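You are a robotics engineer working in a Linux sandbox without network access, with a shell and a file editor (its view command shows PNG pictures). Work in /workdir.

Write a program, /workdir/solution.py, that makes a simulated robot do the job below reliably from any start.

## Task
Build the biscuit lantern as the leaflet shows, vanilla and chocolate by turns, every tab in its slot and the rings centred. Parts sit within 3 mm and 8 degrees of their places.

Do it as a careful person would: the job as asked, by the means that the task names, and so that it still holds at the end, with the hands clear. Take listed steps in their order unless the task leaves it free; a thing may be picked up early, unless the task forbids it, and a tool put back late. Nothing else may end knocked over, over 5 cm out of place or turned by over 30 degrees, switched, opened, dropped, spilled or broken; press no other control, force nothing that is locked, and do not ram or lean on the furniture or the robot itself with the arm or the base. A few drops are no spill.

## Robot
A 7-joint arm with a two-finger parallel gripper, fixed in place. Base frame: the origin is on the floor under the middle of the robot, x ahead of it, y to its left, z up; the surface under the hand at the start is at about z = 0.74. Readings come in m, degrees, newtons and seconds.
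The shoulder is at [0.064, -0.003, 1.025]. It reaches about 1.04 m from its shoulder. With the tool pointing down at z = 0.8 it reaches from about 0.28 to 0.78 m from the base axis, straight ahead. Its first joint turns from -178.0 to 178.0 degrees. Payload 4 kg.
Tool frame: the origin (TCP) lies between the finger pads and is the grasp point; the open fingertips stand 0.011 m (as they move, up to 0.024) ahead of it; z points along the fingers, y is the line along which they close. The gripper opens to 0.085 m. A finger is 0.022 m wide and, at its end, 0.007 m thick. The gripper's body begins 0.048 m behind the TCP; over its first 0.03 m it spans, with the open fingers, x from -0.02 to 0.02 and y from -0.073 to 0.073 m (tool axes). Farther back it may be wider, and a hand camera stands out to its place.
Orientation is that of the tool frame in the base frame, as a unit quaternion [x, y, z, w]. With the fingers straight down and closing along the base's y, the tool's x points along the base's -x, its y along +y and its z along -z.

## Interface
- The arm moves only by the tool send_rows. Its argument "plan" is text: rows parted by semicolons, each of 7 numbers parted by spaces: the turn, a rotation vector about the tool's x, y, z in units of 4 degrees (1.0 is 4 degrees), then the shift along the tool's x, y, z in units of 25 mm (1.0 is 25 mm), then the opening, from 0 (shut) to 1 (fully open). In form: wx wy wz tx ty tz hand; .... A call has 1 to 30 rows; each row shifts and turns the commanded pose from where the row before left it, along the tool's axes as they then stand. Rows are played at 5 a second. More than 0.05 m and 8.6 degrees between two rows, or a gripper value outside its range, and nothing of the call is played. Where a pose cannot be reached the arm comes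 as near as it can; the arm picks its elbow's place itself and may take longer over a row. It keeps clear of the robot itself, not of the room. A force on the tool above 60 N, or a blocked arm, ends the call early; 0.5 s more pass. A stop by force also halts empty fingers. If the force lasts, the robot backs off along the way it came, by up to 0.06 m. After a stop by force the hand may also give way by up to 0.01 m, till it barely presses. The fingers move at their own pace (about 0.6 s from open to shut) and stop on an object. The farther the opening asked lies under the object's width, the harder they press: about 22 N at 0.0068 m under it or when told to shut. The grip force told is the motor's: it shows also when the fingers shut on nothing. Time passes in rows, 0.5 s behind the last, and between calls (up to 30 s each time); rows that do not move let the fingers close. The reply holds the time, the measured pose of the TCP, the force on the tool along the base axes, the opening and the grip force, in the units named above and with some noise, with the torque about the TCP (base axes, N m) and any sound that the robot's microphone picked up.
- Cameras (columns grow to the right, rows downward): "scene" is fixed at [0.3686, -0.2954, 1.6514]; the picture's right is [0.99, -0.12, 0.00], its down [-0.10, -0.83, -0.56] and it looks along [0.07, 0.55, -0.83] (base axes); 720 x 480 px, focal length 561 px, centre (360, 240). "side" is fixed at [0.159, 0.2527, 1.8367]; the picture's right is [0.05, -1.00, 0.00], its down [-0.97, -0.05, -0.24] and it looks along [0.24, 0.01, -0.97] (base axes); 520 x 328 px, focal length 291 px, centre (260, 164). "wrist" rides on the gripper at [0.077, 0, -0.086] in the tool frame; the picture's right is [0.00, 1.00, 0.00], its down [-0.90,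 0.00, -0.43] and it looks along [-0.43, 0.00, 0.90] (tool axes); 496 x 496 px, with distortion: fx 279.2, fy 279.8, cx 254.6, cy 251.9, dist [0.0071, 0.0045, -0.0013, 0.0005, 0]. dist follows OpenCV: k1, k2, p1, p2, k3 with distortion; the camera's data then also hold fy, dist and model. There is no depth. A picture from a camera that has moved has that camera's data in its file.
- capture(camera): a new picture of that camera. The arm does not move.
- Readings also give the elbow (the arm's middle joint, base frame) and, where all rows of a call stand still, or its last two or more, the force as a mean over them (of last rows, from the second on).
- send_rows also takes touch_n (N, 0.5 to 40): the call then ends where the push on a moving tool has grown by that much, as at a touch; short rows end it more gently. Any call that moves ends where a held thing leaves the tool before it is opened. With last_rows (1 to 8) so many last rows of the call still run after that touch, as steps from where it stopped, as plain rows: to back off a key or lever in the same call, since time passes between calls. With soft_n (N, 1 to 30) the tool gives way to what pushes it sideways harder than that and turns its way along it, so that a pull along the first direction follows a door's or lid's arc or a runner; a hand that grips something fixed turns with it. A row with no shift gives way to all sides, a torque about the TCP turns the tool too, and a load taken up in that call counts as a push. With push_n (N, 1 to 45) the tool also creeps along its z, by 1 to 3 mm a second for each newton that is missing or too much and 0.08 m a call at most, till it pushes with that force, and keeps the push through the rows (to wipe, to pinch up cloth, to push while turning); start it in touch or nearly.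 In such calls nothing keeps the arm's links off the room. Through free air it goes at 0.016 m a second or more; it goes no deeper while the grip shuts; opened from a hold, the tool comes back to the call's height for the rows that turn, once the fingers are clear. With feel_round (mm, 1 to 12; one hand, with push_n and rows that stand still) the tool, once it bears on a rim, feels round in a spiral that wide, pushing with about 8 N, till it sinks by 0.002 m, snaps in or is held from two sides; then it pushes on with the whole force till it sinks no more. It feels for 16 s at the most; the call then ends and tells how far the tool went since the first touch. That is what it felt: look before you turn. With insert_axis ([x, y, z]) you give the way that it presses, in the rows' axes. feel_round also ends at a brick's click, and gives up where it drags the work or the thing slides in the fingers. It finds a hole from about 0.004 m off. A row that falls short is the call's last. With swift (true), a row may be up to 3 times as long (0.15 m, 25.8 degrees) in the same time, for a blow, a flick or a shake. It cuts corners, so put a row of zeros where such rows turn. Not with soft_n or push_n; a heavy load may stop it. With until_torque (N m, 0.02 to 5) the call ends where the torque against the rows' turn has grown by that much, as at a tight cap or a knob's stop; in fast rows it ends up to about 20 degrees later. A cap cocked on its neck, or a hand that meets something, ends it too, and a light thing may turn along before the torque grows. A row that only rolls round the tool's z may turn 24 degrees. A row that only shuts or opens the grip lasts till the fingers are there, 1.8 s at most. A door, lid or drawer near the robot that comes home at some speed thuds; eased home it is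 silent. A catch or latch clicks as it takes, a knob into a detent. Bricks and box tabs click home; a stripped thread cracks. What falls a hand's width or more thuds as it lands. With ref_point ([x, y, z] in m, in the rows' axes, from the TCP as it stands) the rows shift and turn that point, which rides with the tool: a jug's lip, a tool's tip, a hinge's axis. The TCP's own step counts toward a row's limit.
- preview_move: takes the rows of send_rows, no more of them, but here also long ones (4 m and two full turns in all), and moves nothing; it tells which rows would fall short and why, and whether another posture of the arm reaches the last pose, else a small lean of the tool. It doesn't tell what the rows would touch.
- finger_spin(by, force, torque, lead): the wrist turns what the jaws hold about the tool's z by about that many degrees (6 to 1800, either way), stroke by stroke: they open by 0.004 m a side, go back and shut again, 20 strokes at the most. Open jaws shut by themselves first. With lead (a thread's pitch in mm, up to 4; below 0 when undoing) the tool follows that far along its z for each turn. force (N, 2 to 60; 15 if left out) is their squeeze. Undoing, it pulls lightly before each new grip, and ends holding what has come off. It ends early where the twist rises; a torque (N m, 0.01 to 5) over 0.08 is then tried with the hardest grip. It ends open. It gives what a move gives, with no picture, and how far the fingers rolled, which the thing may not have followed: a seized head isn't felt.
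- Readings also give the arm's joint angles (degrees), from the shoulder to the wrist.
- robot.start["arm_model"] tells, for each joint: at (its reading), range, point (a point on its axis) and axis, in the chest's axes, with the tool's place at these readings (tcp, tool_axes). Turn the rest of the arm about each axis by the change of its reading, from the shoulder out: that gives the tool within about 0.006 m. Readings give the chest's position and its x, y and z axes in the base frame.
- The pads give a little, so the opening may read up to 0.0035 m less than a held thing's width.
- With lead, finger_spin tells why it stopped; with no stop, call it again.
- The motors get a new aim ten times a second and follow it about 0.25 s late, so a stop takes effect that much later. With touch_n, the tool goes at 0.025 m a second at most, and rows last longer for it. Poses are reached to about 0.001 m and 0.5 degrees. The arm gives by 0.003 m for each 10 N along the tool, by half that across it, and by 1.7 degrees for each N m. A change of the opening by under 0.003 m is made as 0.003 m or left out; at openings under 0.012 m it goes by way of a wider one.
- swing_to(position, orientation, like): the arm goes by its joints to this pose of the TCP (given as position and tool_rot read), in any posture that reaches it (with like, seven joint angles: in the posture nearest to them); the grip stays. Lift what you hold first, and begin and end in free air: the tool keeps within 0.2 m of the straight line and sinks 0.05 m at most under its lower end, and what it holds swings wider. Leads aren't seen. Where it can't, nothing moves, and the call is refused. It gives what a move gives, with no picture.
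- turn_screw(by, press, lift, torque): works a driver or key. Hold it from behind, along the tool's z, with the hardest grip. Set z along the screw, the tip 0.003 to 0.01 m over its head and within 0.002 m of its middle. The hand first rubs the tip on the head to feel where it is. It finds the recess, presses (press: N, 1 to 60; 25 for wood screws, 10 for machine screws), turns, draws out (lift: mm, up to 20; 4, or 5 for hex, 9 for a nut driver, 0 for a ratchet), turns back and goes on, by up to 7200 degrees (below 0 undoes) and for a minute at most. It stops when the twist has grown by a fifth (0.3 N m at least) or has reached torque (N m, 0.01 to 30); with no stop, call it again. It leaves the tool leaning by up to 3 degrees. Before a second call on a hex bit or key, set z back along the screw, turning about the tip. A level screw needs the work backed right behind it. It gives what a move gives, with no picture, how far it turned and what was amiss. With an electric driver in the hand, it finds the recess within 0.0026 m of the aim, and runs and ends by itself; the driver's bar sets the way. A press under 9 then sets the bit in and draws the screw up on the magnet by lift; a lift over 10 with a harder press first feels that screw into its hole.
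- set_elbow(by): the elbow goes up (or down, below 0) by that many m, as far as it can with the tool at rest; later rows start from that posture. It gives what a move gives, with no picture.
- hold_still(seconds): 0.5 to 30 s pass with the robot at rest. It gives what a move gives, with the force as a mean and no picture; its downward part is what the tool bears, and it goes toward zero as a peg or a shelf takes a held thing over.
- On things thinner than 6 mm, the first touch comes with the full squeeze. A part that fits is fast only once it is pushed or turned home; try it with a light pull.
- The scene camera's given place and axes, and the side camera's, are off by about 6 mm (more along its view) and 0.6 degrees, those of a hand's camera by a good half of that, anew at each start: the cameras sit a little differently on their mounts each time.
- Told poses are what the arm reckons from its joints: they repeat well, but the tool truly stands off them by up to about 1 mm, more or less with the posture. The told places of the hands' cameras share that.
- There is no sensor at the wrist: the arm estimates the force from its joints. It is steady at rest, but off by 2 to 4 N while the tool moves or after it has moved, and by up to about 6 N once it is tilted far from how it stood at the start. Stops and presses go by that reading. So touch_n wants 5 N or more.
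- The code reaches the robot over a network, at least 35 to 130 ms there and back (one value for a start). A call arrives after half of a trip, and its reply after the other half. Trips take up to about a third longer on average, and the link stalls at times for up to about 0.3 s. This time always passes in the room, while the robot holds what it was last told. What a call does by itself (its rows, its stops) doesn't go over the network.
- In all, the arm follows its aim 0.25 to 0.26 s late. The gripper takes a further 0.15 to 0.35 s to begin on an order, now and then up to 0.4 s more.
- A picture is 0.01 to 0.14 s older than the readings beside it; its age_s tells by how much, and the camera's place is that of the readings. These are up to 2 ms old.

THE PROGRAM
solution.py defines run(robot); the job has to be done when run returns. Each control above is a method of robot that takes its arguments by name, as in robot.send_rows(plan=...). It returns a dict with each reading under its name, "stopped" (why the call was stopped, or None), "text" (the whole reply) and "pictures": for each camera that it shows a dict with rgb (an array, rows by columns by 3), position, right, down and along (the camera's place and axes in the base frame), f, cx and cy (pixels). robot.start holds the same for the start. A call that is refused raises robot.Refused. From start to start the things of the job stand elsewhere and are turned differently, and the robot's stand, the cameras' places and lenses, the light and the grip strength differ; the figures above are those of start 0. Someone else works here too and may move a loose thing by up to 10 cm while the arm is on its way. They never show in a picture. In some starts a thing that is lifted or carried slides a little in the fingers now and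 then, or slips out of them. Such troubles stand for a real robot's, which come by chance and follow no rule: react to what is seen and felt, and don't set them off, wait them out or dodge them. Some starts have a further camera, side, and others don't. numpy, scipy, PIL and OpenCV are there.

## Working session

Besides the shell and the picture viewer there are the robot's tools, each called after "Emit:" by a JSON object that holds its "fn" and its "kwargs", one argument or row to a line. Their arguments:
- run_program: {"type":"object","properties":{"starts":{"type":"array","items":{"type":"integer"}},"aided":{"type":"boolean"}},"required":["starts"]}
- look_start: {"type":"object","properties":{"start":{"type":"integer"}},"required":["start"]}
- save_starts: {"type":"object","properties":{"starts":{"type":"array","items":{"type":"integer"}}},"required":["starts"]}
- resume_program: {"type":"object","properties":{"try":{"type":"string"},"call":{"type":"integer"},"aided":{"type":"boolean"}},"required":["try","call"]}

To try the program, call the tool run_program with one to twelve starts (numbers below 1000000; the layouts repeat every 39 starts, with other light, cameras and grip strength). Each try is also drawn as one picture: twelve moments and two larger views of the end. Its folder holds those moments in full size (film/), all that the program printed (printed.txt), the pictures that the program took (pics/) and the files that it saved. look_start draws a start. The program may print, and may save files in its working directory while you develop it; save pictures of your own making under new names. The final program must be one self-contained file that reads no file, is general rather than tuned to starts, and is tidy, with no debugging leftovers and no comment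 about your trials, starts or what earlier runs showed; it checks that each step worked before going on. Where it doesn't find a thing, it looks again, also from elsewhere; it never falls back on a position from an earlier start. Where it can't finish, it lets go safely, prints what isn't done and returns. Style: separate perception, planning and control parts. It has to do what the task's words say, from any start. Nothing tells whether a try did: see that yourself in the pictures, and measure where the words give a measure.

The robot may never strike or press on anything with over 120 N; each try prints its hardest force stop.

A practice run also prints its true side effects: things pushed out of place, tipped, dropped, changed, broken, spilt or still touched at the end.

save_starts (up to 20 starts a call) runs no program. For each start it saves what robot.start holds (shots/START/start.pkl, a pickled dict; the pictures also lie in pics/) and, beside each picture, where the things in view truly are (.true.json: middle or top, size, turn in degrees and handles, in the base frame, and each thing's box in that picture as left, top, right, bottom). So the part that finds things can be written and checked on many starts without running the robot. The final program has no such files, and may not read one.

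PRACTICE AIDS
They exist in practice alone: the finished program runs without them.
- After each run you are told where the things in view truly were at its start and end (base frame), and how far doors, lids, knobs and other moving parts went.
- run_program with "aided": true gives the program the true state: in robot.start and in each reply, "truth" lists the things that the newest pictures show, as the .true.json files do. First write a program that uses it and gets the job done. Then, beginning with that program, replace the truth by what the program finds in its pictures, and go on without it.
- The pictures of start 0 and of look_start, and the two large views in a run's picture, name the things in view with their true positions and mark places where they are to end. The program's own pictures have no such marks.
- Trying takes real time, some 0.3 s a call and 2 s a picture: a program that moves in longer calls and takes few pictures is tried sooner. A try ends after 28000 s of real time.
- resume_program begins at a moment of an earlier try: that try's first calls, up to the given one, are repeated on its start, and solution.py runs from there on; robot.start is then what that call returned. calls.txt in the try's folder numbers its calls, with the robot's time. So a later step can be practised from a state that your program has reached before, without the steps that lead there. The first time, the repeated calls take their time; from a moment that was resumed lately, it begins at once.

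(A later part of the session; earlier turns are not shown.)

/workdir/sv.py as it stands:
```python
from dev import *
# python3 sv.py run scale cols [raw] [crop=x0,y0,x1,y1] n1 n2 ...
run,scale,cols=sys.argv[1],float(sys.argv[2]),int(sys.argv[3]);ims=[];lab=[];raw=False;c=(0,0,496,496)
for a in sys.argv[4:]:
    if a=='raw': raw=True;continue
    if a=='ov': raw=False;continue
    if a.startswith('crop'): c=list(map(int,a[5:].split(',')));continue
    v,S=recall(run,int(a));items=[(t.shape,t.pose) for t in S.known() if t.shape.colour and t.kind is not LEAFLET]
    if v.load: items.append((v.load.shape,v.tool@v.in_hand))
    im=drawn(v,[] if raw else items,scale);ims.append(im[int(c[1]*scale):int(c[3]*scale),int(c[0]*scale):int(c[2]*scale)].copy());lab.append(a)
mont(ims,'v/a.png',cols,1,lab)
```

Emit:
{"fn": "run_program", "kwargs": {
  "starts": [3,0,11,12,29,26],
  "aided": true
}}

```text
start 3: the program ran to its end; ended at 961 s after 558 calls; force stops 0; side effects: none; picture: runs/018_start3/film.png
truly, at the start (base frame, m): vanilla window biscuit middle [0.555, 0.336, 0.799], turned -45.0 degrees; chocolate leaf biscuit middle [0.46, 0.24, 0.775], turned -45.0 degrees; chocolate window biscuit middle [0.509, 0.29, 0.799], turned -45.0 degrees; vanilla leaf biscuit middle [0.417, 0.198, 0.775], turned -45.0 degrees; vanilla window biscuit middle [0.615, 0.276, 0.799], turned -45.0 degrees; chocolate leaf biscuit middle [0.52, 0.18, 0.775], turned -45.0 degrees; chocolate window biscuit middle [0.569, 0.23, 0.799], turned -45.0 degrees; vanilla leaf biscuit middle [0.477, 0.138, 0.775], turned -45.0 degrees; vanilla window biscuit middle [0.675, 0.216, 0.799], turned -45.0 degrees; chocolate leaf biscuit middle [0.58, 0.12, 0.775],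 turned -45.0 degrees; chocolate window biscuit middle [0.629, 0.17, 0.799], turned -45.0 degrees; vanilla leaf biscuit middle [0.537, 0.078, 0.775], turned -45.0 degrees; battery candle middle [0.518, 0.025, 0.774], turned -86.0 degrees; roof biscuit middle [0.064, 0.502, 0.757], turned 30.0 degrees; largest ring biscuit middle [0.294, 0.6, 0.755], turned -102.0 degrees; large ring biscuit middle [0.186, 0.772, 0.753], turned -71.0 degrees
truly, at the end (base frame, m): vanilla window biscuit middle [0.298, 0.369, 0.801], turned -45.0 degrees; chocolate leaf biscuit middle [0.379, 0.391, 0.871], turned 75.0 degrees; chocolate window biscuit middle [0.344, 0.357, 0.801], turned -165.0 degrees; vanilla leaf biscuit middle [0.366, 0.437, 0.871], turned -45.0 degrees; vanilla window biscuit middle [0.379, 0.39, 0.801], turned -105.0 degrees; chocolate leaf biscuit middle [0.32, 0.45, 0.871], turned 14.0 degrees; chocolate window biscuit middle [0.367, 0.438, 0.801], turned 135.0 degrees; vanilla leaf biscuit middle [0.286, 0.417, 0.871], turned 75.0 degrees; vanilla window biscuit middle [0.32, 0.449, 0.801], turned -165.0 degrees; chocolate leaf biscuit middle [0.298, 0.369, 0.871], turned -45.0 degrees; chocolate window biscuit middle [0.285, 0.415, 0.801], turned -105.0 degrees; vanilla leaf biscuit middle [0.345, 0.358, 0.871], turned 15.0 degrees; battery candle middle [0.332, 0.403, 0.776], turned 56.0 degrees; roof biscuit middle [0.333, 0.403, 0.851], turned -165.0 degrees; largest ring biscuit middle [0.332, 0.404, 0.863], turned -45.0 degrees; large ring biscuit middle [0.333, 0.404, 0.874], turned 0.0 degrees

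start 0: the program ran to its end; ended at 981 s after 581 calls; force stops 0; side effects: none; picture: runs/018_start0/film.png
truly, at the start (base frame, m): vanilla window biscuit middle [0.626, 0.265, 0.799], turned -45.0 degrees; chocolate leaf biscuit middle [0.53, 0.17, 0.775], turned -45.0 degrees; chocolate window biscuit middle [0.58, 0.219, 0.799], turned -45.0 degrees; vanilla leaf biscuit middle [0.488, 0.127, 0.775], turned -45.0 degrees; vanilla window biscuit middle [0.686, 0.205, 0.799], turned -45.0 degrees; chocolate leaf biscuit middle [0.59, 0.11, 0.775], turned -45.0 degrees; chocolate window biscuit middle [0.64, 0.159, 0.799], turned -45.0 degrees; vanilla leaf biscuit middle [0.548, 0.067, 0.775], turned -45.0 degrees; vanilla window biscuit middle [0.746, 0.145, 0.799], turned -45.0 degrees; chocolate leaf biscuit middle [0.651, 0.049, 0.775], turned -45.0 degrees; chocolate window biscuit middle [0.7, 0.099, 0.799], turned -45.0 degrees; vanilla leaf biscuit middle [0.608, 0.007, 0.775], turned -45.0 degrees; battery candle middle [0.345, 0.131, 0.758], turned 56.0 degrees; roof biscuit middle [0.114, 0.375, 0.757], turned -54.0 degrees; largest ring biscuit middle [0.343, 0.518, 0.755], turned -74.0 degrees; large ring biscuit middle [0.263, 0.631, 0.755], turned -133.0 degrees
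truly, at the end (base frame, m): vanilla window biscuit middle [0.369, 0.298, 0.801], turned -45.0 degrees; chocolate leaf biscuit middle [0.369, 0.299, 0.871], turned -45.0 degrees; chocolate window biscuit middle [0.416, 0.286, 0.801], turned -165.0 degrees; vanilla leaf biscuit middle [0.436, 0.367, 0.871], turned -45.0 degrees; vanilla window biscuit middle [0.449, 0.32, 0.801], turned -105.0 degrees; chocolate leaf biscuit middle [0.391, 0.379, 0.871], turned 15.0 degrees; chocolate window biscuit middle [0.438, 0.367, 0.801], turned 135.0 degrees; vanilla leaf biscuit middle [0.415, 0.287, 0.871], turned 15.0 degrees; vanilla window biscuit middle [0.391, 0.379, 0.801], turned 15.0 degrees; chocolate leaf biscuit middle [0.449, 0.32, 0.871], turned -105.0 degrees; chocolate window biscuit middle [0.356, 0.344, 0.801], turned 75.0 degrees; vanilla leaf biscuit middle [0.357, 0.345, 0.871], turned 75.0 degrees; roof biscuit middle [0.402, 0.333, 0.851], turned -105.0 degrees; largest ring biscuit middle [0.403, 0.333, 0.863], turned -67.0 degrees; large ring biscuit middle [0.402, 0.333, 0.874], turned -136.0 degrees; middling ring biscuit middle [0.403, 0.333, 0.885], turned -157.0 degrees
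39 Trying again: the candle was not where it was seen.

start 11: the program ran to its end; ended at 1958 s after 954 calls; force stops 0; side effects: none; picture: runs/018_start11/film.png
truly, at the start (base frame, m): vanilla window biscuit middle [0.496, 0.364, 0.799], turned -43.0 degrees; chocolate leaf biscuit middle [0.405, 0.265, 0.775], turned -43.0 degrees; chocolate window biscuit middle [0.452, 0.316, 0.799], turned -43.0 degrees; vanilla leaf biscuit middle [0.364, 0.221, 0.775], turned -43.0 degrees; vanilla window biscuit middle [0.559, 0.307, 0.799], turned -43.0 degrees; chocolate leaf biscuit middle [0.468, 0.207, 0.775], turned -43.0 degrees; chocolate window biscuit middle [0.515, 0.259, 0.799], turned -43.0 degrees; vanilla leaf biscuit middle [0.427, 0.163, 0.775], turned -43.0 degrees; vanilla window biscuit middle [0.621, 0.249, 0.799], turned -43.0 degrees; chocolate leaf biscuit middle [0.53, 0.15, 0.775], turned -43.0 degrees; chocolate window biscuit middle [0.577, 0.201, 0.799], turned -43.0 degrees; vanilla leaf biscuit middle [0.49, 0.106, 0.775], turned -43.0 degrees; battery candle middle [0.273, 0.226, 0.769], turned 121.0 degrees; roof biscuit middle [0.067, 0.52, 0.757], turned -43.0 degrees; largest ring biscuit middle [0.207, 0.617, 0.755], turned 92.0 degrees; large ring biscuit middle [0.134, 0.797, 0.755], turned 50.0 degrees
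truly, at the end (base frame, m): vanilla window biscuit middle [0.263, 0.405, 0.801], turned -45.0 degrees; chocolate leaf biscuit middle [0.263, 0.404, 0.871], turned -45.0 degrees; chocolate window biscuit middle [0.309, 0.392, 0.801], turned -165.0 degrees; vanilla leaf biscuit middle [0.331, 0.472, 0.871], turned -46.0 degrees; vanilla window biscuit middle [0.343, 0.426, 0.801], turned -105.0 degrees; chocolate leaf biscuit middle [0.343, 0.426, 0.871], turned -105.0 degrees; chocolate window biscuit middle [0.331, 0.473, 0.801], turned 135.0 degrees; vanilla leaf biscuit middle [0.251, 0.451, 0.871], turned 75.0 degrees; vanilla window biscuit middle [0.284, 0.485, 0.801], turned -165.0 degrees; chocolate leaf biscuit middle [0.265, 0.577, 0.743], turned -27.0 degrees; chocolate window biscuit middle [0.25, 0.451, 0.801], turned -105.0 degrees; vanilla leaf biscuit middle [0.31, 0.392, 0.871], turned 14.0 degrees; roof biscuit middle [0.297, 0.438, 0.851], turned -165.0 degrees; largest ring biscuit middle [0.298, 0.439, 0.863], turned 67.0 degrees; large ring biscuit middle [0.297, 0.438, 0.874], turned -45.0 degrees; middling ring biscuit middle [0.297, 0.438, 0.885], turned -158.0 degrees
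247 Trying again: there is no way to take the large ring.
543 Trying again: the finial slipped out of the fingers.
550 Trying again: there is no way to take the finial.
557 Trying again: there is no way to take the finial.
589 Trying again: the finial was not found.
615 Trying again: the finial was not found.
710 Trying again: the smallest ring slipped out of the fingers.
760 Trying again: the smallest ring was not where it was seen.
773 Trying again: there is no way to take the smallest ring.
809 Trying again: the smallest ring was not where it was seen.
822 Trying again: there is no way to take the smallest ring.
830 Trying again: there is no way to take the smallest ring.
872 Trying again: the smallest ring was not where it was seen.
915 Trying again: the smallest ring was not where it was seen.
953 Trying again: there is no way to take the smallest ring.
953 Not done: the smallest ring could not be put in its place. Not in place: smallest ring.

start 12: the program crashed; ended at 1364 s after 886 calls; force stops 0; side effects: lantern ring broken; picture: runs/018_start12/film.png
truly, at the start (base frame, m): vanilla window biscuit middle [0.533, 0.39, 0.799], turned -44.0 degrees; chocolate leaf biscuit middle [0.439, 0.293, 0.775], turned -44.0 degrees; chocolate window biscuit middle [0.488, 0.343, 0.799], turned -44.0 degrees; vanilla leaf biscuit middle [0.398, 0.25, 0.775], turned -44.0 degrees; vanilla window biscuit middle [0.594, 0.331, 0.799], turned -44.0 degrees; chocolate leaf biscuit middle [0.501, 0.234, 0.775], turned -44.0 degrees; chocolate window biscuit middle [0.549, 0.284, 0.799], turned -44.0 degrees; vanilla leaf biscuit middle [0.459, 0.191, 0.775], turned -44.0 degrees; vanilla window biscuit middle [0.656, 0.272, 0.799],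 turned -44.0 degrees; chocolate leaf biscuit middle [0.562, 0.175, 0.775], turned -44.0 degrees; chocolate window biscuit middle [0.61, 0.225, 0.799], turned -44.0 degrees; vanilla leaf biscuit middle [0.52, 0.132, 0.775], turned -44.0 degrees; battery candle middle [0.492, 0.055, 0.774], turned -142.0 degrees; roof biscuit middle [0.063, 0.573, 0.757], turned -130.0 degrees; largest ring biscuit middle [0.249, 0.727, 0.755], turned 132.0 degrees; large ring biscuit middle [0.192, 0.82, 0.755], turned 148.0 degrees
truly, at the end (base frame, m): vanilla window biscuit middle [0.299, 0.441, 0.801], turned -45.0 degrees; chocolate leaf biscuit middle [0.321, 0.521, 0.871], turned 15.0 degrees; chocolate window biscuit middle [0.345, 0.427, 0.801], turned -165.0 degrees; vanilla leaf biscuit middle [0.287, 0.487, 0.871], turned 75.0 degrees; vanilla window biscuit middle [0.379, 0.462, 0.801], turned -105.0 degrees; chocolate leaf biscuit middle [0.299, 0.441, 0.871], turned -46.0 degrees; chocolate window biscuit middle [0.367, 0.508, 0.801], turned -45.0 degrees; vanilla leaf biscuit middle [0.346, 0.428, 0.871], turned 15.0 degrees; vanilla window biscuit middle [0.32, 0.52, 0.801], turned -165.0 degrees; chocolate leaf biscuit middle [0.379, 0.462, 0.871], turned -105.0 degrees; chocolate window biscuit middle [0.286, 0.486, 0.801], turned -105.0 degrees; vanilla leaf biscuit middle [0.367, 0.509, 0.871], turned -45.0 degrees; battery candle middle [0.332, 0.473, 0.776], turned -12.0 degrees; roof biscuit middle [0.333, 0.475, 0.851], turned -105.0 degrees; largest ring biscuit middle [0.334, 0.475, 0.863], turned 0.0 degrees; large ring biscuit middle [0.334, 0.475, 0.874], turned 23.0 degrees
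632 Trying again: the finial does not go into its seat.
747 Trying again: the finial does not go into its seat.
Traceback (most recent call last):
  File "solution.py", line 2027, in run
    try: _run(r)
         ~~~~^^^
  File "solution.py", line 1895, in run
    builder.build()
    ~~~~~~~~~~~~~^^
  File "solution.py", line 1883, in build
    self.complete(self.seats[8:], 0.11)
    ~~~~~~~~~~~~~^^^^^^^^^^^^^^^^^^^^^^
  File "solution.py", line 1873, in complete
    if self.review(seats, depth):
       ~~~~~~~~~~~^^^^^^^^^^^^^^
  File "solution.py", line 1856, in review
    if not self.scene.seated(seat.part, seat, views) and not self.inspect(seat.part, seat):
                                                             ~~~~~~~~~~~~^^^^^^^^^^^^^^^^^
  File "solution.py", line 1816, in inspect
    self.scene.follow(seat, views)
    ~~~~~~~~~~~~~~~~~^^^^^^^^^^^^^
  File "solution.py", line 1943, in g
    r = f(self, *a, **k); after(self, r, pre, _tm.process_time()-t, *a, **k); return r
  File "solution.py", line 1036, in follow
    self.move_lantern(move)
    ~~~~~~~~~~~~~~~~~^^^^^^
  File "solution.py", line 956, in move_lantern
    thing.pose = move @ thing.pose
                 ~~~~~^~~~~~~~~~~~
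ValueError: matmul: Input operand 1 does not have enough dimensions (has 0, gufunc core with signature (n?,k),(k,m?)->(n?,m?) requires 1)

start 29: the program ran to its end; ended at 959 s after 549 calls; force stops 0; side effects: none; picture: runs/018_start29/film.png
truly, at the start (base frame, m): vanilla window biscuit middle [0.697, 0.265, 0.799], turned -45.0 degrees; chocolate leaf biscuit middle [0.601, 0.17, 0.775], turned -45.0 degrees; chocolate window biscuit middle [0.651, 0.219, 0.799], turned -45.0 degrees; vanilla leaf biscuit middle [0.559, 0.127, 0.775], turned -45.0 degrees; vanilla window biscuit middle [0.757, 0.205, 0.799], turned -45.0 degrees; chocolate leaf biscuit middle [0.661, 0.11, 0.775], turned -45.0 degrees; chocolate window biscuit middle [0.711, 0.159, 0.799], turned -45.0 degrees; vanilla leaf biscuit middle [0.619, 0.067, 0.775], turned -45.0 degrees; vanilla window biscuit middle [0.817, 0.145, 0.799], turned -45.0 degrees; chocolate leaf biscuit middle [0.721, 0.049, 0.775], turned -45.0 degrees; chocolate window biscuit middle [0.771, 0.099, 0.799], turned -45.0 degrees; vanilla leaf biscuit middle [0.679, 0.007, 0.775], turned -45.0 degrees; battery candle middle [0.621, -0.061, 0.774], turned 84.0 degrees; roof biscuit middle [0.247, 0.384, 0.757], turned -7.0 degrees; largest ring biscuit middle [0.411, 0.561, 0.755], turned 22.0 degrees; large ring biscuit middle [0.308, 0.634, 0.755], turned -96.0 degrees
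truly, at the end (base frame, m): vanilla window biscuit middle [0.44, 0.298, 0.801], turned -45.0 degrees; chocolate leaf biscuit middle [0.44, 0.299, 0.871], turned -45.0 degrees; chocolate window biscuit middle [0.486, 0.286, 0.801], turned -165.0 degrees; vanilla leaf biscuit middle [0.486, 0.286, 0.871], turned -166.0 degrees; vanilla window biscuit middle [0.52, 0.32, 0.801], turned 75.0 degrees; chocolate leaf biscuit middle [0.521, 0.32, 0.871], turned -105.0 degrees; chocolate window biscuit middle [0.508, 0.367, 0.801], turned 135.0 degrees; vanilla leaf biscuit middle [0.509, 0.367, 0.871], turned -46.0 degrees; vanilla window biscuit middle [0.461, 0.379, 0.801], turned 15.0 degrees; chocolate leaf biscuit middle [0.462, 0.38, 0.871], turned 15.0 degrees; chocolate window biscuit middle [0.428, 0.346, 0.801], turned 75.0 degrees; vanilla leaf biscuit middle [0.428, 0.346, 0.871], turned 75.0 degrees; battery candle middle [0.473, 0.332, 0.776], turned -109.0 degrees; roof biscuit middle [0.474, 0.333, 0.851], turned 15.0 degrees; largest ring biscuit middle [0.474, 0.333, 0.863], turned -23.0 degrees; large ring biscuit middle [0.474, 0.333, 0.874], turned -113.0 degrees
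327 Trying again: the smallest ring was not where it was seen.

start 26: the program ran to its end; ended at 1099 s after 610 calls; force stops 0; side effects: press vanilla tipped; press chocolate tipped; press chocolate was pushed out of place; press vanilla was pushed out of place; picture: runs/018_start26/film.png
truly, at the start (base frame, m): vanilla window biscuit middle [0.543, 0.33, 0.799], turned -47.0 degrees; chocolate leaf biscuit middle [0.444, 0.239, 0.775], turned -47.0 degrees; chocolate window biscuit middle [0.495, 0.286, 0.799], turned -47.0 degrees; vanilla leaf biscuit middle [0.4, 0.198, 0.775], turned -47.0 degrees; vanilla window biscuit middle [0.601, 0.268, 0.799], turned -47.0 degrees; chocolate leaf biscuit middle [0.502, 0.176, 0.775], turned -47.0 degrees; chocolate window biscuit middle [0.553, 0.224, 0.799], turned -47.0 degrees; vanilla leaf biscuit middle [0.458, 0.136, 0.775], turned -47.0 degrees; vanilla window biscuit middle [0.658, 0.206, 0.799], turned -47.0 degrees; chocolate leaf biscuit middle [0.559, 0.114, 0.775], turned -47.0 degrees; chocolate window biscuit middle [0.611, 0.161, 0.799], turned -47.0 degrees; vanilla leaf biscuit middle [0.515, 0.073, 0.775], turned -47.0 degrees; battery candle middle [0.418, 0.108, 0.774], turned -121.0 degrees; roof biscuit middle [0.088, 0.476, 0.757], turned -44.0 degrees; largest ring biscuit middle [0.249, 0.557, 0.755], turned 89.0 degrees; large ring biscuit middle [0.133, 0.733, 0.755], turned 102.0 degrees
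truly, at the end (base frame, m): vanilla window biscuit middle [0.298, 0.369, 0.801], turned -45.0 degrees; chocolate leaf biscuit middle [0.298, 0.369, 0.871], turned -45.0 degrees; chocolate window biscuit middle [0.344, 0.356, 0.801], turned -165.0 degrees; vanilla leaf biscuit middle [0.345, 0.357, 0.871], turned 15.0 degrees; vanilla window biscuit middle [0.379, 0.39, 0.801], turned -105.0 degrees; chocolate leaf biscuit middle [0.379, 0.391, 0.871], turned -105.0 degrees; chocolate window biscuit middle [0.366, 0.437, 0.801], turned 135.0 degrees; vanilla leaf biscuit middle [0.366, 0.438, 0.871], turned -45.0 degrees; vanilla window biscuit middle [0.32, 0.449, 0.801], turned -165.0 degrees; chocolate leaf biscuit middle [0.32, 0.45, 0.871], turned 15.0 degrees; chocolate window biscuit middle [0.286, 0.415, 0.801], turned -105.0 degrees; vanilla leaf biscuit middle [0.286, 0.416, 0.871], turned 75.0 degrees; battery candle middle [0.333, 0.404, 0.776], turned -147.0 degrees; roof biscuit middle [0.332, 0.403, 0.851], turned -165.0 degrees; largest ring biscuit middle [0.333, 0.404, 0.863], turned 45.0 degrees; large ring biscuit middle [0.333, 0.403, 0.874], turned -23.0 degrees
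552 Trying again: the finial was not where it was seen.
587 Trying again: the finial was not where it was seen.
604 Trying again: the fingers did not get hold of the finial.
604 Trying again: there is no way to take the finial.
605 Trying again: there is no clear way for the hand.
606 Trying again: there is no clear way for the hand.
607 Trying again: there is no clear way for the hand.
608 Trying again: there is no clear way for the hand.
609 Trying again: there is no clear way for the hand.
609 Not done: the finial could not be put in its place. Not in place: finial.
```

```bash
cd /workdir && tail -qn1 runs/018*/log.txt; awk '$1>=525 && $1<=640' runs/018_start12/log.txt | cut -c1-170 | head -90
```

```text
580  981 END real 1001 cpu 110 rss 407
954 1958 END real 1960 cpu 333 rss 410

610 1099 END real 1183 cpu 133 rss 406
549  959 END real 1063 cpu 125 rss 407
558  961 END real 987 cpu 109 rss 405
525  859  shut 0.0>5.9/32.4
526  862    load 5.9/32.3
526  862  route [(1.085), (0.995)] 0.3s
529  867  held 0.82/0.84 [-0.4 -0.0 0.3 0.1 0.2 0.0] dent -0.1 0.6s T?
529  867  follow True 0.65/0.69 [-0.2 -0.1 -0.1 -0.0 0.0 -0.0] T[-0.7 -0.9 32.6] y-0 t0
531  870  feel True left 19.1
532  870  held 0.81/0.87 [-0.1 -0.3 0.3 -0.2 0.2 0.8] dent -0.1 0.7s T?
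532  870  follow True 0.67/0.70 [-0.5 -0.1 0.5 -0.0 0.0 -0.0] T[-1.1 -0.6 33. ] y-0 t0
533  872  settle [0.2 -0.1 -0.5 0.0 0.2 -0.3]
534  874    stop send_rows stopped in row 7: the force on the tool changed by as much as was asked; th [0.7, 2.1, 1.9] 0.0059 32.0
534  874  feel False left 15.7
535  875  shut 0.0>5.9/32.2
536  875  held 0.80/0.85 [-0.2 -0.4 0.1 -0.1 0.1 0.8] dent -0.1 0.7s T?
542  882  settle [-0.3 -0.3 0.4 -0.1 -0.5 0.2]
543  884    stop send_rows stopped in row 5: the force on the tool changed by as much as was asked; th [0.2, 0.6, 2.2] 0.0059 32.1
543  884  feel False left 16.0
544  885  shut 0.0>5.9/32.3
545  885  held 0.81/0.85 [-0.1 -0.2 0.0 -0.1 0.3 0.9] dent -0.1 0.8s T?
550  891  settle [0.3 -0.2 0.1 -0.1 0.3 0.2]
551  893    stop send_rows stopped in row 6: the force on the tool changed by as much as was asked; th [0.1, 1.9, 1.6] 0.0059 32.6
551  893  feel False left 16.0
552  894  shut 0.0>5.9/32.1
553  894  held 0.81/0.86 [-0.3 -0.2 0.2 -0.2 0.1 0.8] dent -0.1 0.7s T?
555  895  held 0.86/0.85 [-0.0 -0.0 0.2 0.1 0.2 -0.1] dent -0.1 0.0s T?
555  895  follow True 0.65/0.67 [0.2 0.2 -0.4 -0.0 -0.0 -0.0] T[-1.8 -0.6 32.7] y-0 t0
556  896  settle [-0.3 -0.0 -0.5 0.2 0.1 0.2]
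557  898    stop send_rows stopped in row 6: the force on the tool changed by as much as was asked; th [-0.3, -0.5, 2.1] 0.0059 32.2
557  898  feel False left 16.2
558  899  shut 0.0>5.9/32.4
559  899  held 0.81/0.85 [-0.4 -0.4 -0.0 -0.1 0.0 0.7] dent -0.1 0.7s T?
562  903  settle [0.2 -0.2 -0.3 -0.1 -0.5 -0.3]
563  905    stop send_rows stopped in row 6: the force on the tool changed by as much as was asked; th [0.0, 0.8, 1.8] 0.0059 31.9
563  905  feel False left 16.5
564  906  shut 0.0>5.9/32.5
565  906  held 0.80/0.84 [-0.0 -0.7 0.2 -0.1 0.2 0.7] dent -0.1 0.7s T?
567  908  settle [0.2 -0.4 -0.5 -0.0 0.2 0.3]
568  910    stop send_rows stopped in row 6: the force on the tool changed by as much as was asked; th [0.8, 0.8, 1.8] 0.0059 32.2
568  910  feel False left 15.8
569  911  shut 0.0>5.9/32.3
570  911  held 0.82/0.86 [-0.1 -0.3 0.2 -0.1 0.2 0.8] dent -0.1 0.6s T?
575  917  settle [-0.0 -0.2 0.4 -0.0 0.2 0.1]
576  919    stop send_rows stopped in row 6: the force on the tool changed by as much as was asked; th [-1.7, 1.0, 2.4] 0.0059 32.1
576  919  feel False left 15.5
577  920  shut 0.0>5.9/32.6
578  920  held 0.81/0.86 [-0.1 -0.5 0.3 -0.1 0.2 0.8] dent -0.1 0.7s T?
582  925  settle [-0.2 -0.3 -0.4 -0.1 -0.4 -0.2]
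583  926    stop send_rows stopped in row 6: the force on the tool changed by as much as was asked; th [-1.4, 1.5, 1.3] 0.0059 32.5
583  926  feel False left 16.2
584  927  shut 0.0>5.9/32.1
585  927  held 0.80/0.85 [-0.6 -0.2 -0.0 -0.2 -0.0 0.8] dent -0.1 0.6s T?
587  929  held 0.81/0.86 [-0.4 -0.3 0.1 -0.2 0.1 0.8] dent -0.1 0.7s T?
587  929  follow True 0.65/0.68 [0.2 0.1 0.2 0.0 0.0 0.0] T[-1.6 -0.6 32.8] y-0 t0
588  931  settle [0.1 -0.4 -0.9 0.1 0.0 0.1]
589  932    stop send_rows stopped in row 6: the force on the tool changed by as much as was asked; th [-0.7, 0.9, 2.3] 0.0059 32.1
589  932  feel False left 16.1
590  933  shut 0.0>5.9/32.1
591  933  held 0.81/0.85 [-0.2 -0.5 0.2 -0.1 0.1 0.7] dent -0.1 0.6s T?
596  940  settle [0.1 0.1 -0.2 -0.3 -0.1 -0.1]
597  941    stop send_rows stopped in row 6: the force on the tool changed by as much as was asked; th [-0.3, 1.6, 1.9] 0.0059 31.7
597  941  feel False left 16.2
598  942  shut 0.0>5.9/32.0
599  942  held 0.80/0.85 [-0.3 -0.5 0.1 -0.2 0.2 0.7] dent -0.1 0.6s T?
602  946  settle [0.4 -0.0 0.3 -0.2 -0.2 0.0]
603  948    stop send_rows stopped in row 7: the force on the tool changed by as much as was asked; th [-0.9, 0.1, 2.5] 0.0059 32.3
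603  948  feel False left 16.0
604  948  shut 0.0>5.9/32.0
605  948  held 0.81/0.86 [-0.4 -0.2 -0.0 -0.1 0.2 0.8] dent -0.1 0.7s T?
608  952  settle [0.3 0.1 0.2 0.0 0.2 0.0]
609  954    stop send_rows stopped in row 6: the force on the tool changed by as much as was asked; th [-1.0, 2.0, 2.3] 0.0059 32.3
609  954  feel False left 16.0
610  955  shut 0.0>5.9/32.7
611  955  held 0.80/0.84 [-0.3 -0.3 0.1 -0.2 0.2 0.9] dent -0.1 0.7s T?
613  958  settle [0.2 0.2 -0.9 0.1 0.2 -0.2]
614  960    stop send_rows stopped in row 6: the force on the tool changed by as much as was asked; th [-0.9, 0.2, 2.7] 0.0059 32.0
614  960  feel False left 16.1
615  960  shut 0.0>5.9/32.2
616  960  held 0.80/0.84 [-0.3 -0.4 0.0 -0.2 0.2 0.8] dent -0.1 0.6s T?
623  969  settle [-0.4 -0.1 -0.7 -0.0 -0.3 0.3]
624  972    stop send_rows stopped in row 12: the force on the tool changed by as much as was asked; t [-0.7, 0.9, 1.4] 0.0059 31.8
624  972  feel False left 5.3
625  973  shut 0.0>5.9/32.7
626  973  held 0.81/0.85 [-0.4 -0.5 0.0 -0.3 0.2 0.7] dent -0.1 0.0s T?
628  975  settle [-0.1 0.2 -0.1 0.1 0.1 0.0]
629  978    stop send_rows stopped in row 9: the force on the tool changed by as much as was asked; th [-0.3, 1.4, 2.8] 0.0059 32.2
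629  978  feel False left 12.2
630  978  shut 0.0>5.9/31.7
631  978  held 0.88/0.88 [-0.1 -0.0 0.3 0.1 0.2 -0.0] dent -0.2 0.0s T?
632  980 >> Trying again: the finial does not go into its seat.
632  980  route [(1.062), (0.839)] 0.2s
635  989    stop send_rows stopped in row 19: the force on the tool changed by as much as was asked; t [-1.0, 1.2, 2.0] 0.0059 32.3
```

View /workdir/runs/018_start12/film.png

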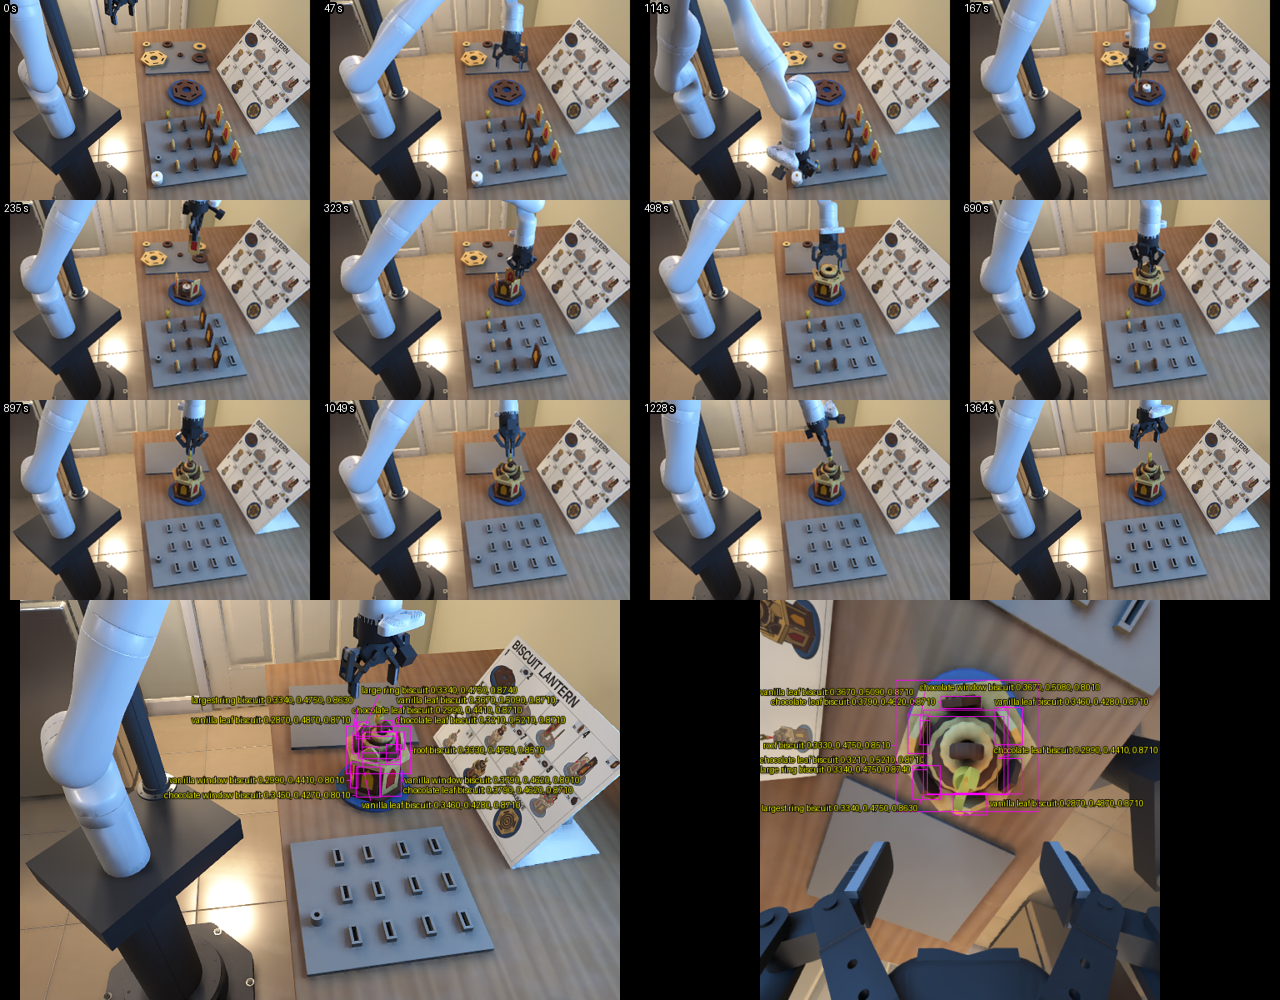

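```bash
cd /workdir && export OMP_NUM_THREADS=1; grep -n "seated.*ring\|STEP.*ring\|pinch" runs/018_start12/log.txt | cut -c1-200 | sed -n 8,26p; awk '$1>=632' runs/018_start12/log.txt | grep -v "stop send\|shut\|settle\| held" | cut -c1-150 | tail -n 75; python3 sv.py 018_start12 2.6 3 crop=170,120,340,380 529 raw 532 626; cat runs/018_start12/printed.txt | head -5; ls runs/018_start12 | grep -v pkl
```

```text
174:237  418 ==== STEP 8 largest ring
180:251  439  pinch 81.2>81.2/0.0 80.0>79.9/0.1 78.8>79.2/0.6 78.1>78.8/2.1
190:263  458  seated largest ring True 0.90/0.92 0.92/0.92 [-0.4 0.0 -0.0 0.0 0.0 0.0] T[ 0.2 -1.   0.1] y0 t0
191:263  458 ==== STEP 9 large ring
197:277  481  pinch 70.2>70.4/0.0 69.2>70.0/1.8 68.9>70.0/1.9 68.7>70.0/2.4
207:289  500  seated large ring True 0.98/0.98 0.98/0.98 [-0.1 0.4 0.0 0.0 0.0 0.0] T[ 0.3 -0.5 -0.1] y-0 t0
208:289  500 ==== STEP 10 middle ring
214:299  521  pinch 56.7>57.2/1.9 56.1>57.2/2.5
224:311  540  seated middle ring True 0.78/0.81 0.84/0.85 [0.1 1.0 0.0 0.0 0.0 0.0] T[ 0.9 -1.3 10.9] y-0 t0
225:311  540 ==== STEP 11 small ring
231:323  559  pinch 43.0>42.8/0.1 41.6>42.5/0.7 41.4>42.5/2.7
241:337  582  seated small ring True 0.79/0.81 0.87/0.84 [-1.4 -0.5 -0.0 0.0 0.0 0.0] T[ 0.8  1.1 21.9] y-0 t0
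242:337  582 ==== STEP 12 smallest ring
249:355  608  pinch 28.6>38.9/0.2 28.4>28.8/0.0 27.7>27.5/0.1 26.3>27.2/0.1 26.0>26.5/0.5 25.3>26.5/2.9
261:369  629  seated smallest ring True 0.45/0.45 0.47/0.45 [0.9 -0.4 0.0 0.0 0.0 0.0] T[-1.3 -0.5 32.5] y-0 t0
268:381  650  pinch 33.7>34.0/0.1 32.9>34.0/1.5 32.7>34.0/3.0
287:406  684  pinch 33.7>34.0/1.2 32.9>33.7/2.1
305:429  715  pinch 33.7>34.0/1.4 32.9>33.7/2.2
322:452  753  pinch 33.7>34.0/1.1 32.9>34.0/2.8
744 1150  feel False left 5.4
747 1153 >> Trying again: the finial does not go into its seat.
747 1153  route [(1.064), (0.931), (0.841)] 0.5s
748 1155 REFUSED swing_to it found no way there; nothing moved
752 1170  feel True left 0.6
754 1173 CHOOSE finial [355.9 299.4 756.2] y95.4 t0.0 w32 cost 5.0 lean 20/20 [ 126   58   18 -107] [ 98   9  40 -25]  1.0s
755 1175  route [(0.893), (0.889)] 0.1s
758 1182  track True 0.93/0.91 0.93/0.91 0.92/0.91 0.93/0.92 [(0.8, 0.93)] [-1.6 0.3 -1.0 -0.0 0.0 -0.2] T?
760 1184  track True 0.87/0.86 0.87/0.84 0.87/0.84 0.84/0.83 [(0.79, 0.84)] [-0.3 -0.1 0.1 -0.0 -0.0 0.1] T?
762 1188  feel True [0.1 -0.1 -0.2 0.1 0.2 -0.2]
764 1192  route [(1.061), (1.001)] 0.2s
767 1197  follow True 0.82/0.84 [-0.2 0.5 0.3 0.0 0.0 0.1] T[-1.9 -0.5 33.1] y-0 t0
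769 1201  feel True left 19.4
770 1201  follow True 0.83/0.84 [0.2 -0.2 -0.3 -0.0 0.0 0.1] T[-1.9 -0.8 32.8] y-0 t0
772 1205  feel False left 4.9
780 1215  feel False left 4.8
787 1224  feel False left 4.8
791 1227  follow True 0.87/0.88 [-0.1 -0.2 -0.1 0.0 0.0 0.0] T[-2.  -0.9 32.8] y-0 t0
793 1231  feel False left 4.6
799 1239  feel False left 4.4
805 1246  feel True left 3.5
809 1250  follow True 0.78/0.80 [-0.2 0.5 0.2 0.0 0.0 0.1] T[-1.8 -0.4 32.9] y-0 t0
809 1250  seated finial False 0.76/0.73 0.80/0.78 [2.1 0.2 0.0 -0.0 -0.0 0.0] T?
814 1260  follow True 0.80/0.80 [-0.1 -0.1 -0.4 0.0 0.0 -0.2] T[-1.9 -0.4 32.5] y-0 t0
814 1260  seated finial False 0.54/0.50 0.81/0.82 [1.4 0.3 6.2 -1.0 2.2 0.1] T?
814 1260 CHOOSE finial [333.3 472.8 918.3] y-44.7 t2.5 w6 cost 0.1 lean 2/0 [71 -2 72 77] [72  0 71 75]  0.1s
817 1272  track True 0.80/0.84 0.81/0.84 [(0.0, 0.81)] [0.6 0.2 -1.4 -0.4 0.1 0.0] T?
819 1273  track True 0.83/0.85 0.88/0.87 [(0.57, 0.88)] [-0.1 -0.0 0.9 0.4 -0.3 -0.2] T?
821 1277  feel True [-0.1 -0.6 -0.1 0.2 0.0 0.0]
825 1282  follow True 0.64/0.67 [0.0 -0.1 0.3 -0.0 -0.0 0.0] T[-2.  -0.5 32.9] y-0 t0
827 1285  feel True left 19.0
828 1285  follow True 0.64/0.67 [0.1 -0.1 0.1 -0.0 -0.0 -0.1] T[-2.  -0.6 32.9] y-0 t0
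831 1291  feel False left 4.9
836 1298  feel False left 5.0
846 1311  feel False left 5.1
850 1314  follow True 0.63/0.66 [0.1 0.2 -0.1 -0.0 -0.0 0.0] T[-1.8 -0.6 32.9] y-0 t0
852 1319  feel False left 5.1
857 1325  feel False left 4.9
864 1334  feel False left 4.7
874 1347  feel False left 5.1
879 1351  follow True 0.67/0.69 [-0.4 0.1 -0.2 -0.0 0.0 0.1] T[-2.  -1.2 32.7] y-0 t0
879 1351  seated finial True 0.79/0.78 0.84/0.80 [-1.1 -0.3 0.0 -0.0 0.0 1.1] T?
884 1364  follow True 0.84/0.86 [-0.0 0.1 -0.1 0.0 -0.0 -0.0] T[ 0.  -0.8 -0.9] y-30 t0
884 1364  seated largest ring True 0.69/0.69 0.69/0.69 [-0.5 -0.1 -0.0 0.0 0.0 0.0] T[-0.7 -0.4 -0.4] y0 t0
884 1364  seated large ring True 0.83/0.81 0.85/0.84 [-0.7 0.7 0.0 0.0 0.0 0.0] T[ 0.  -0.8 -0.4] y-0 t0
884 1364  seated middle ring True 0.78/0.76 0.74/0.72 [-1.4 1.3 0.0 0.0 0.0 0.0] T[ 1.  -0.7 10.6] y-0 t0
884 1364  seated small ring False 0.39/0.39 0.39/0.36 False 
885 1364 Traceback (most recent call last):
  File "solution.py", line 2027, in run
    try: _run(r)
         ~~~~^^^
  File "solution.py", line 1895, in run
    builder.build()
    ~~~~~~~~~~~~~^^
  File "solution.py", line 1883, in build
    self.complete(self.seats[8:], 0.11)
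    ~~~~~~~~~~~~~^^^^^^^^^^^^^^^^^^^^^^
  File "solution.py", line 1873, in complete
    if self.review(seats, depth):
       ~~~~~~~~~~~^^^^^^^^^^^^^^
  File "solution.py", line 1856, in review
    if not self.scene.seated(seat.part, seat, views) and not self.inspect(seat.part, seat):
                                                             ~~~~~~~~~~~~^^^^^^^^^^^^^^^^^
  File "solution.py", line 1816, in inspect
    self.scene.follow(seat, views)
    ~~~~~~~~~~~~~~~~~^^^^^^^^^^^^^
  File "solution.py", line 1943, in g
    r = f(self, *a, **k); after(self, r, pre, _tm.process_time()-t, *a, **k); return r
  File "solution.py", line 1036, in follow
    self.move_lantern(move)
    ~~~~~~~~~~~~~~~~~^^^^^^
  File "solution.py", line 956, in move_lantern
    thing.pose = move @ thing.pose
                 ~~~~~^~~~~~~~~~~~
ValueError: matmul: Input operand 1 does not have enough dimensions (has 0, gufunc core with signature (n?,k),(k,m?)->(n?,m?) requires 1)
632 Trying again: the finial does not go into its seat.
747 Trying again: the finial does not go into its seat.
Traceback (most recent call last):
calls.txt
film
film.png
log.txt
pics
printed.txt
solution.py
```

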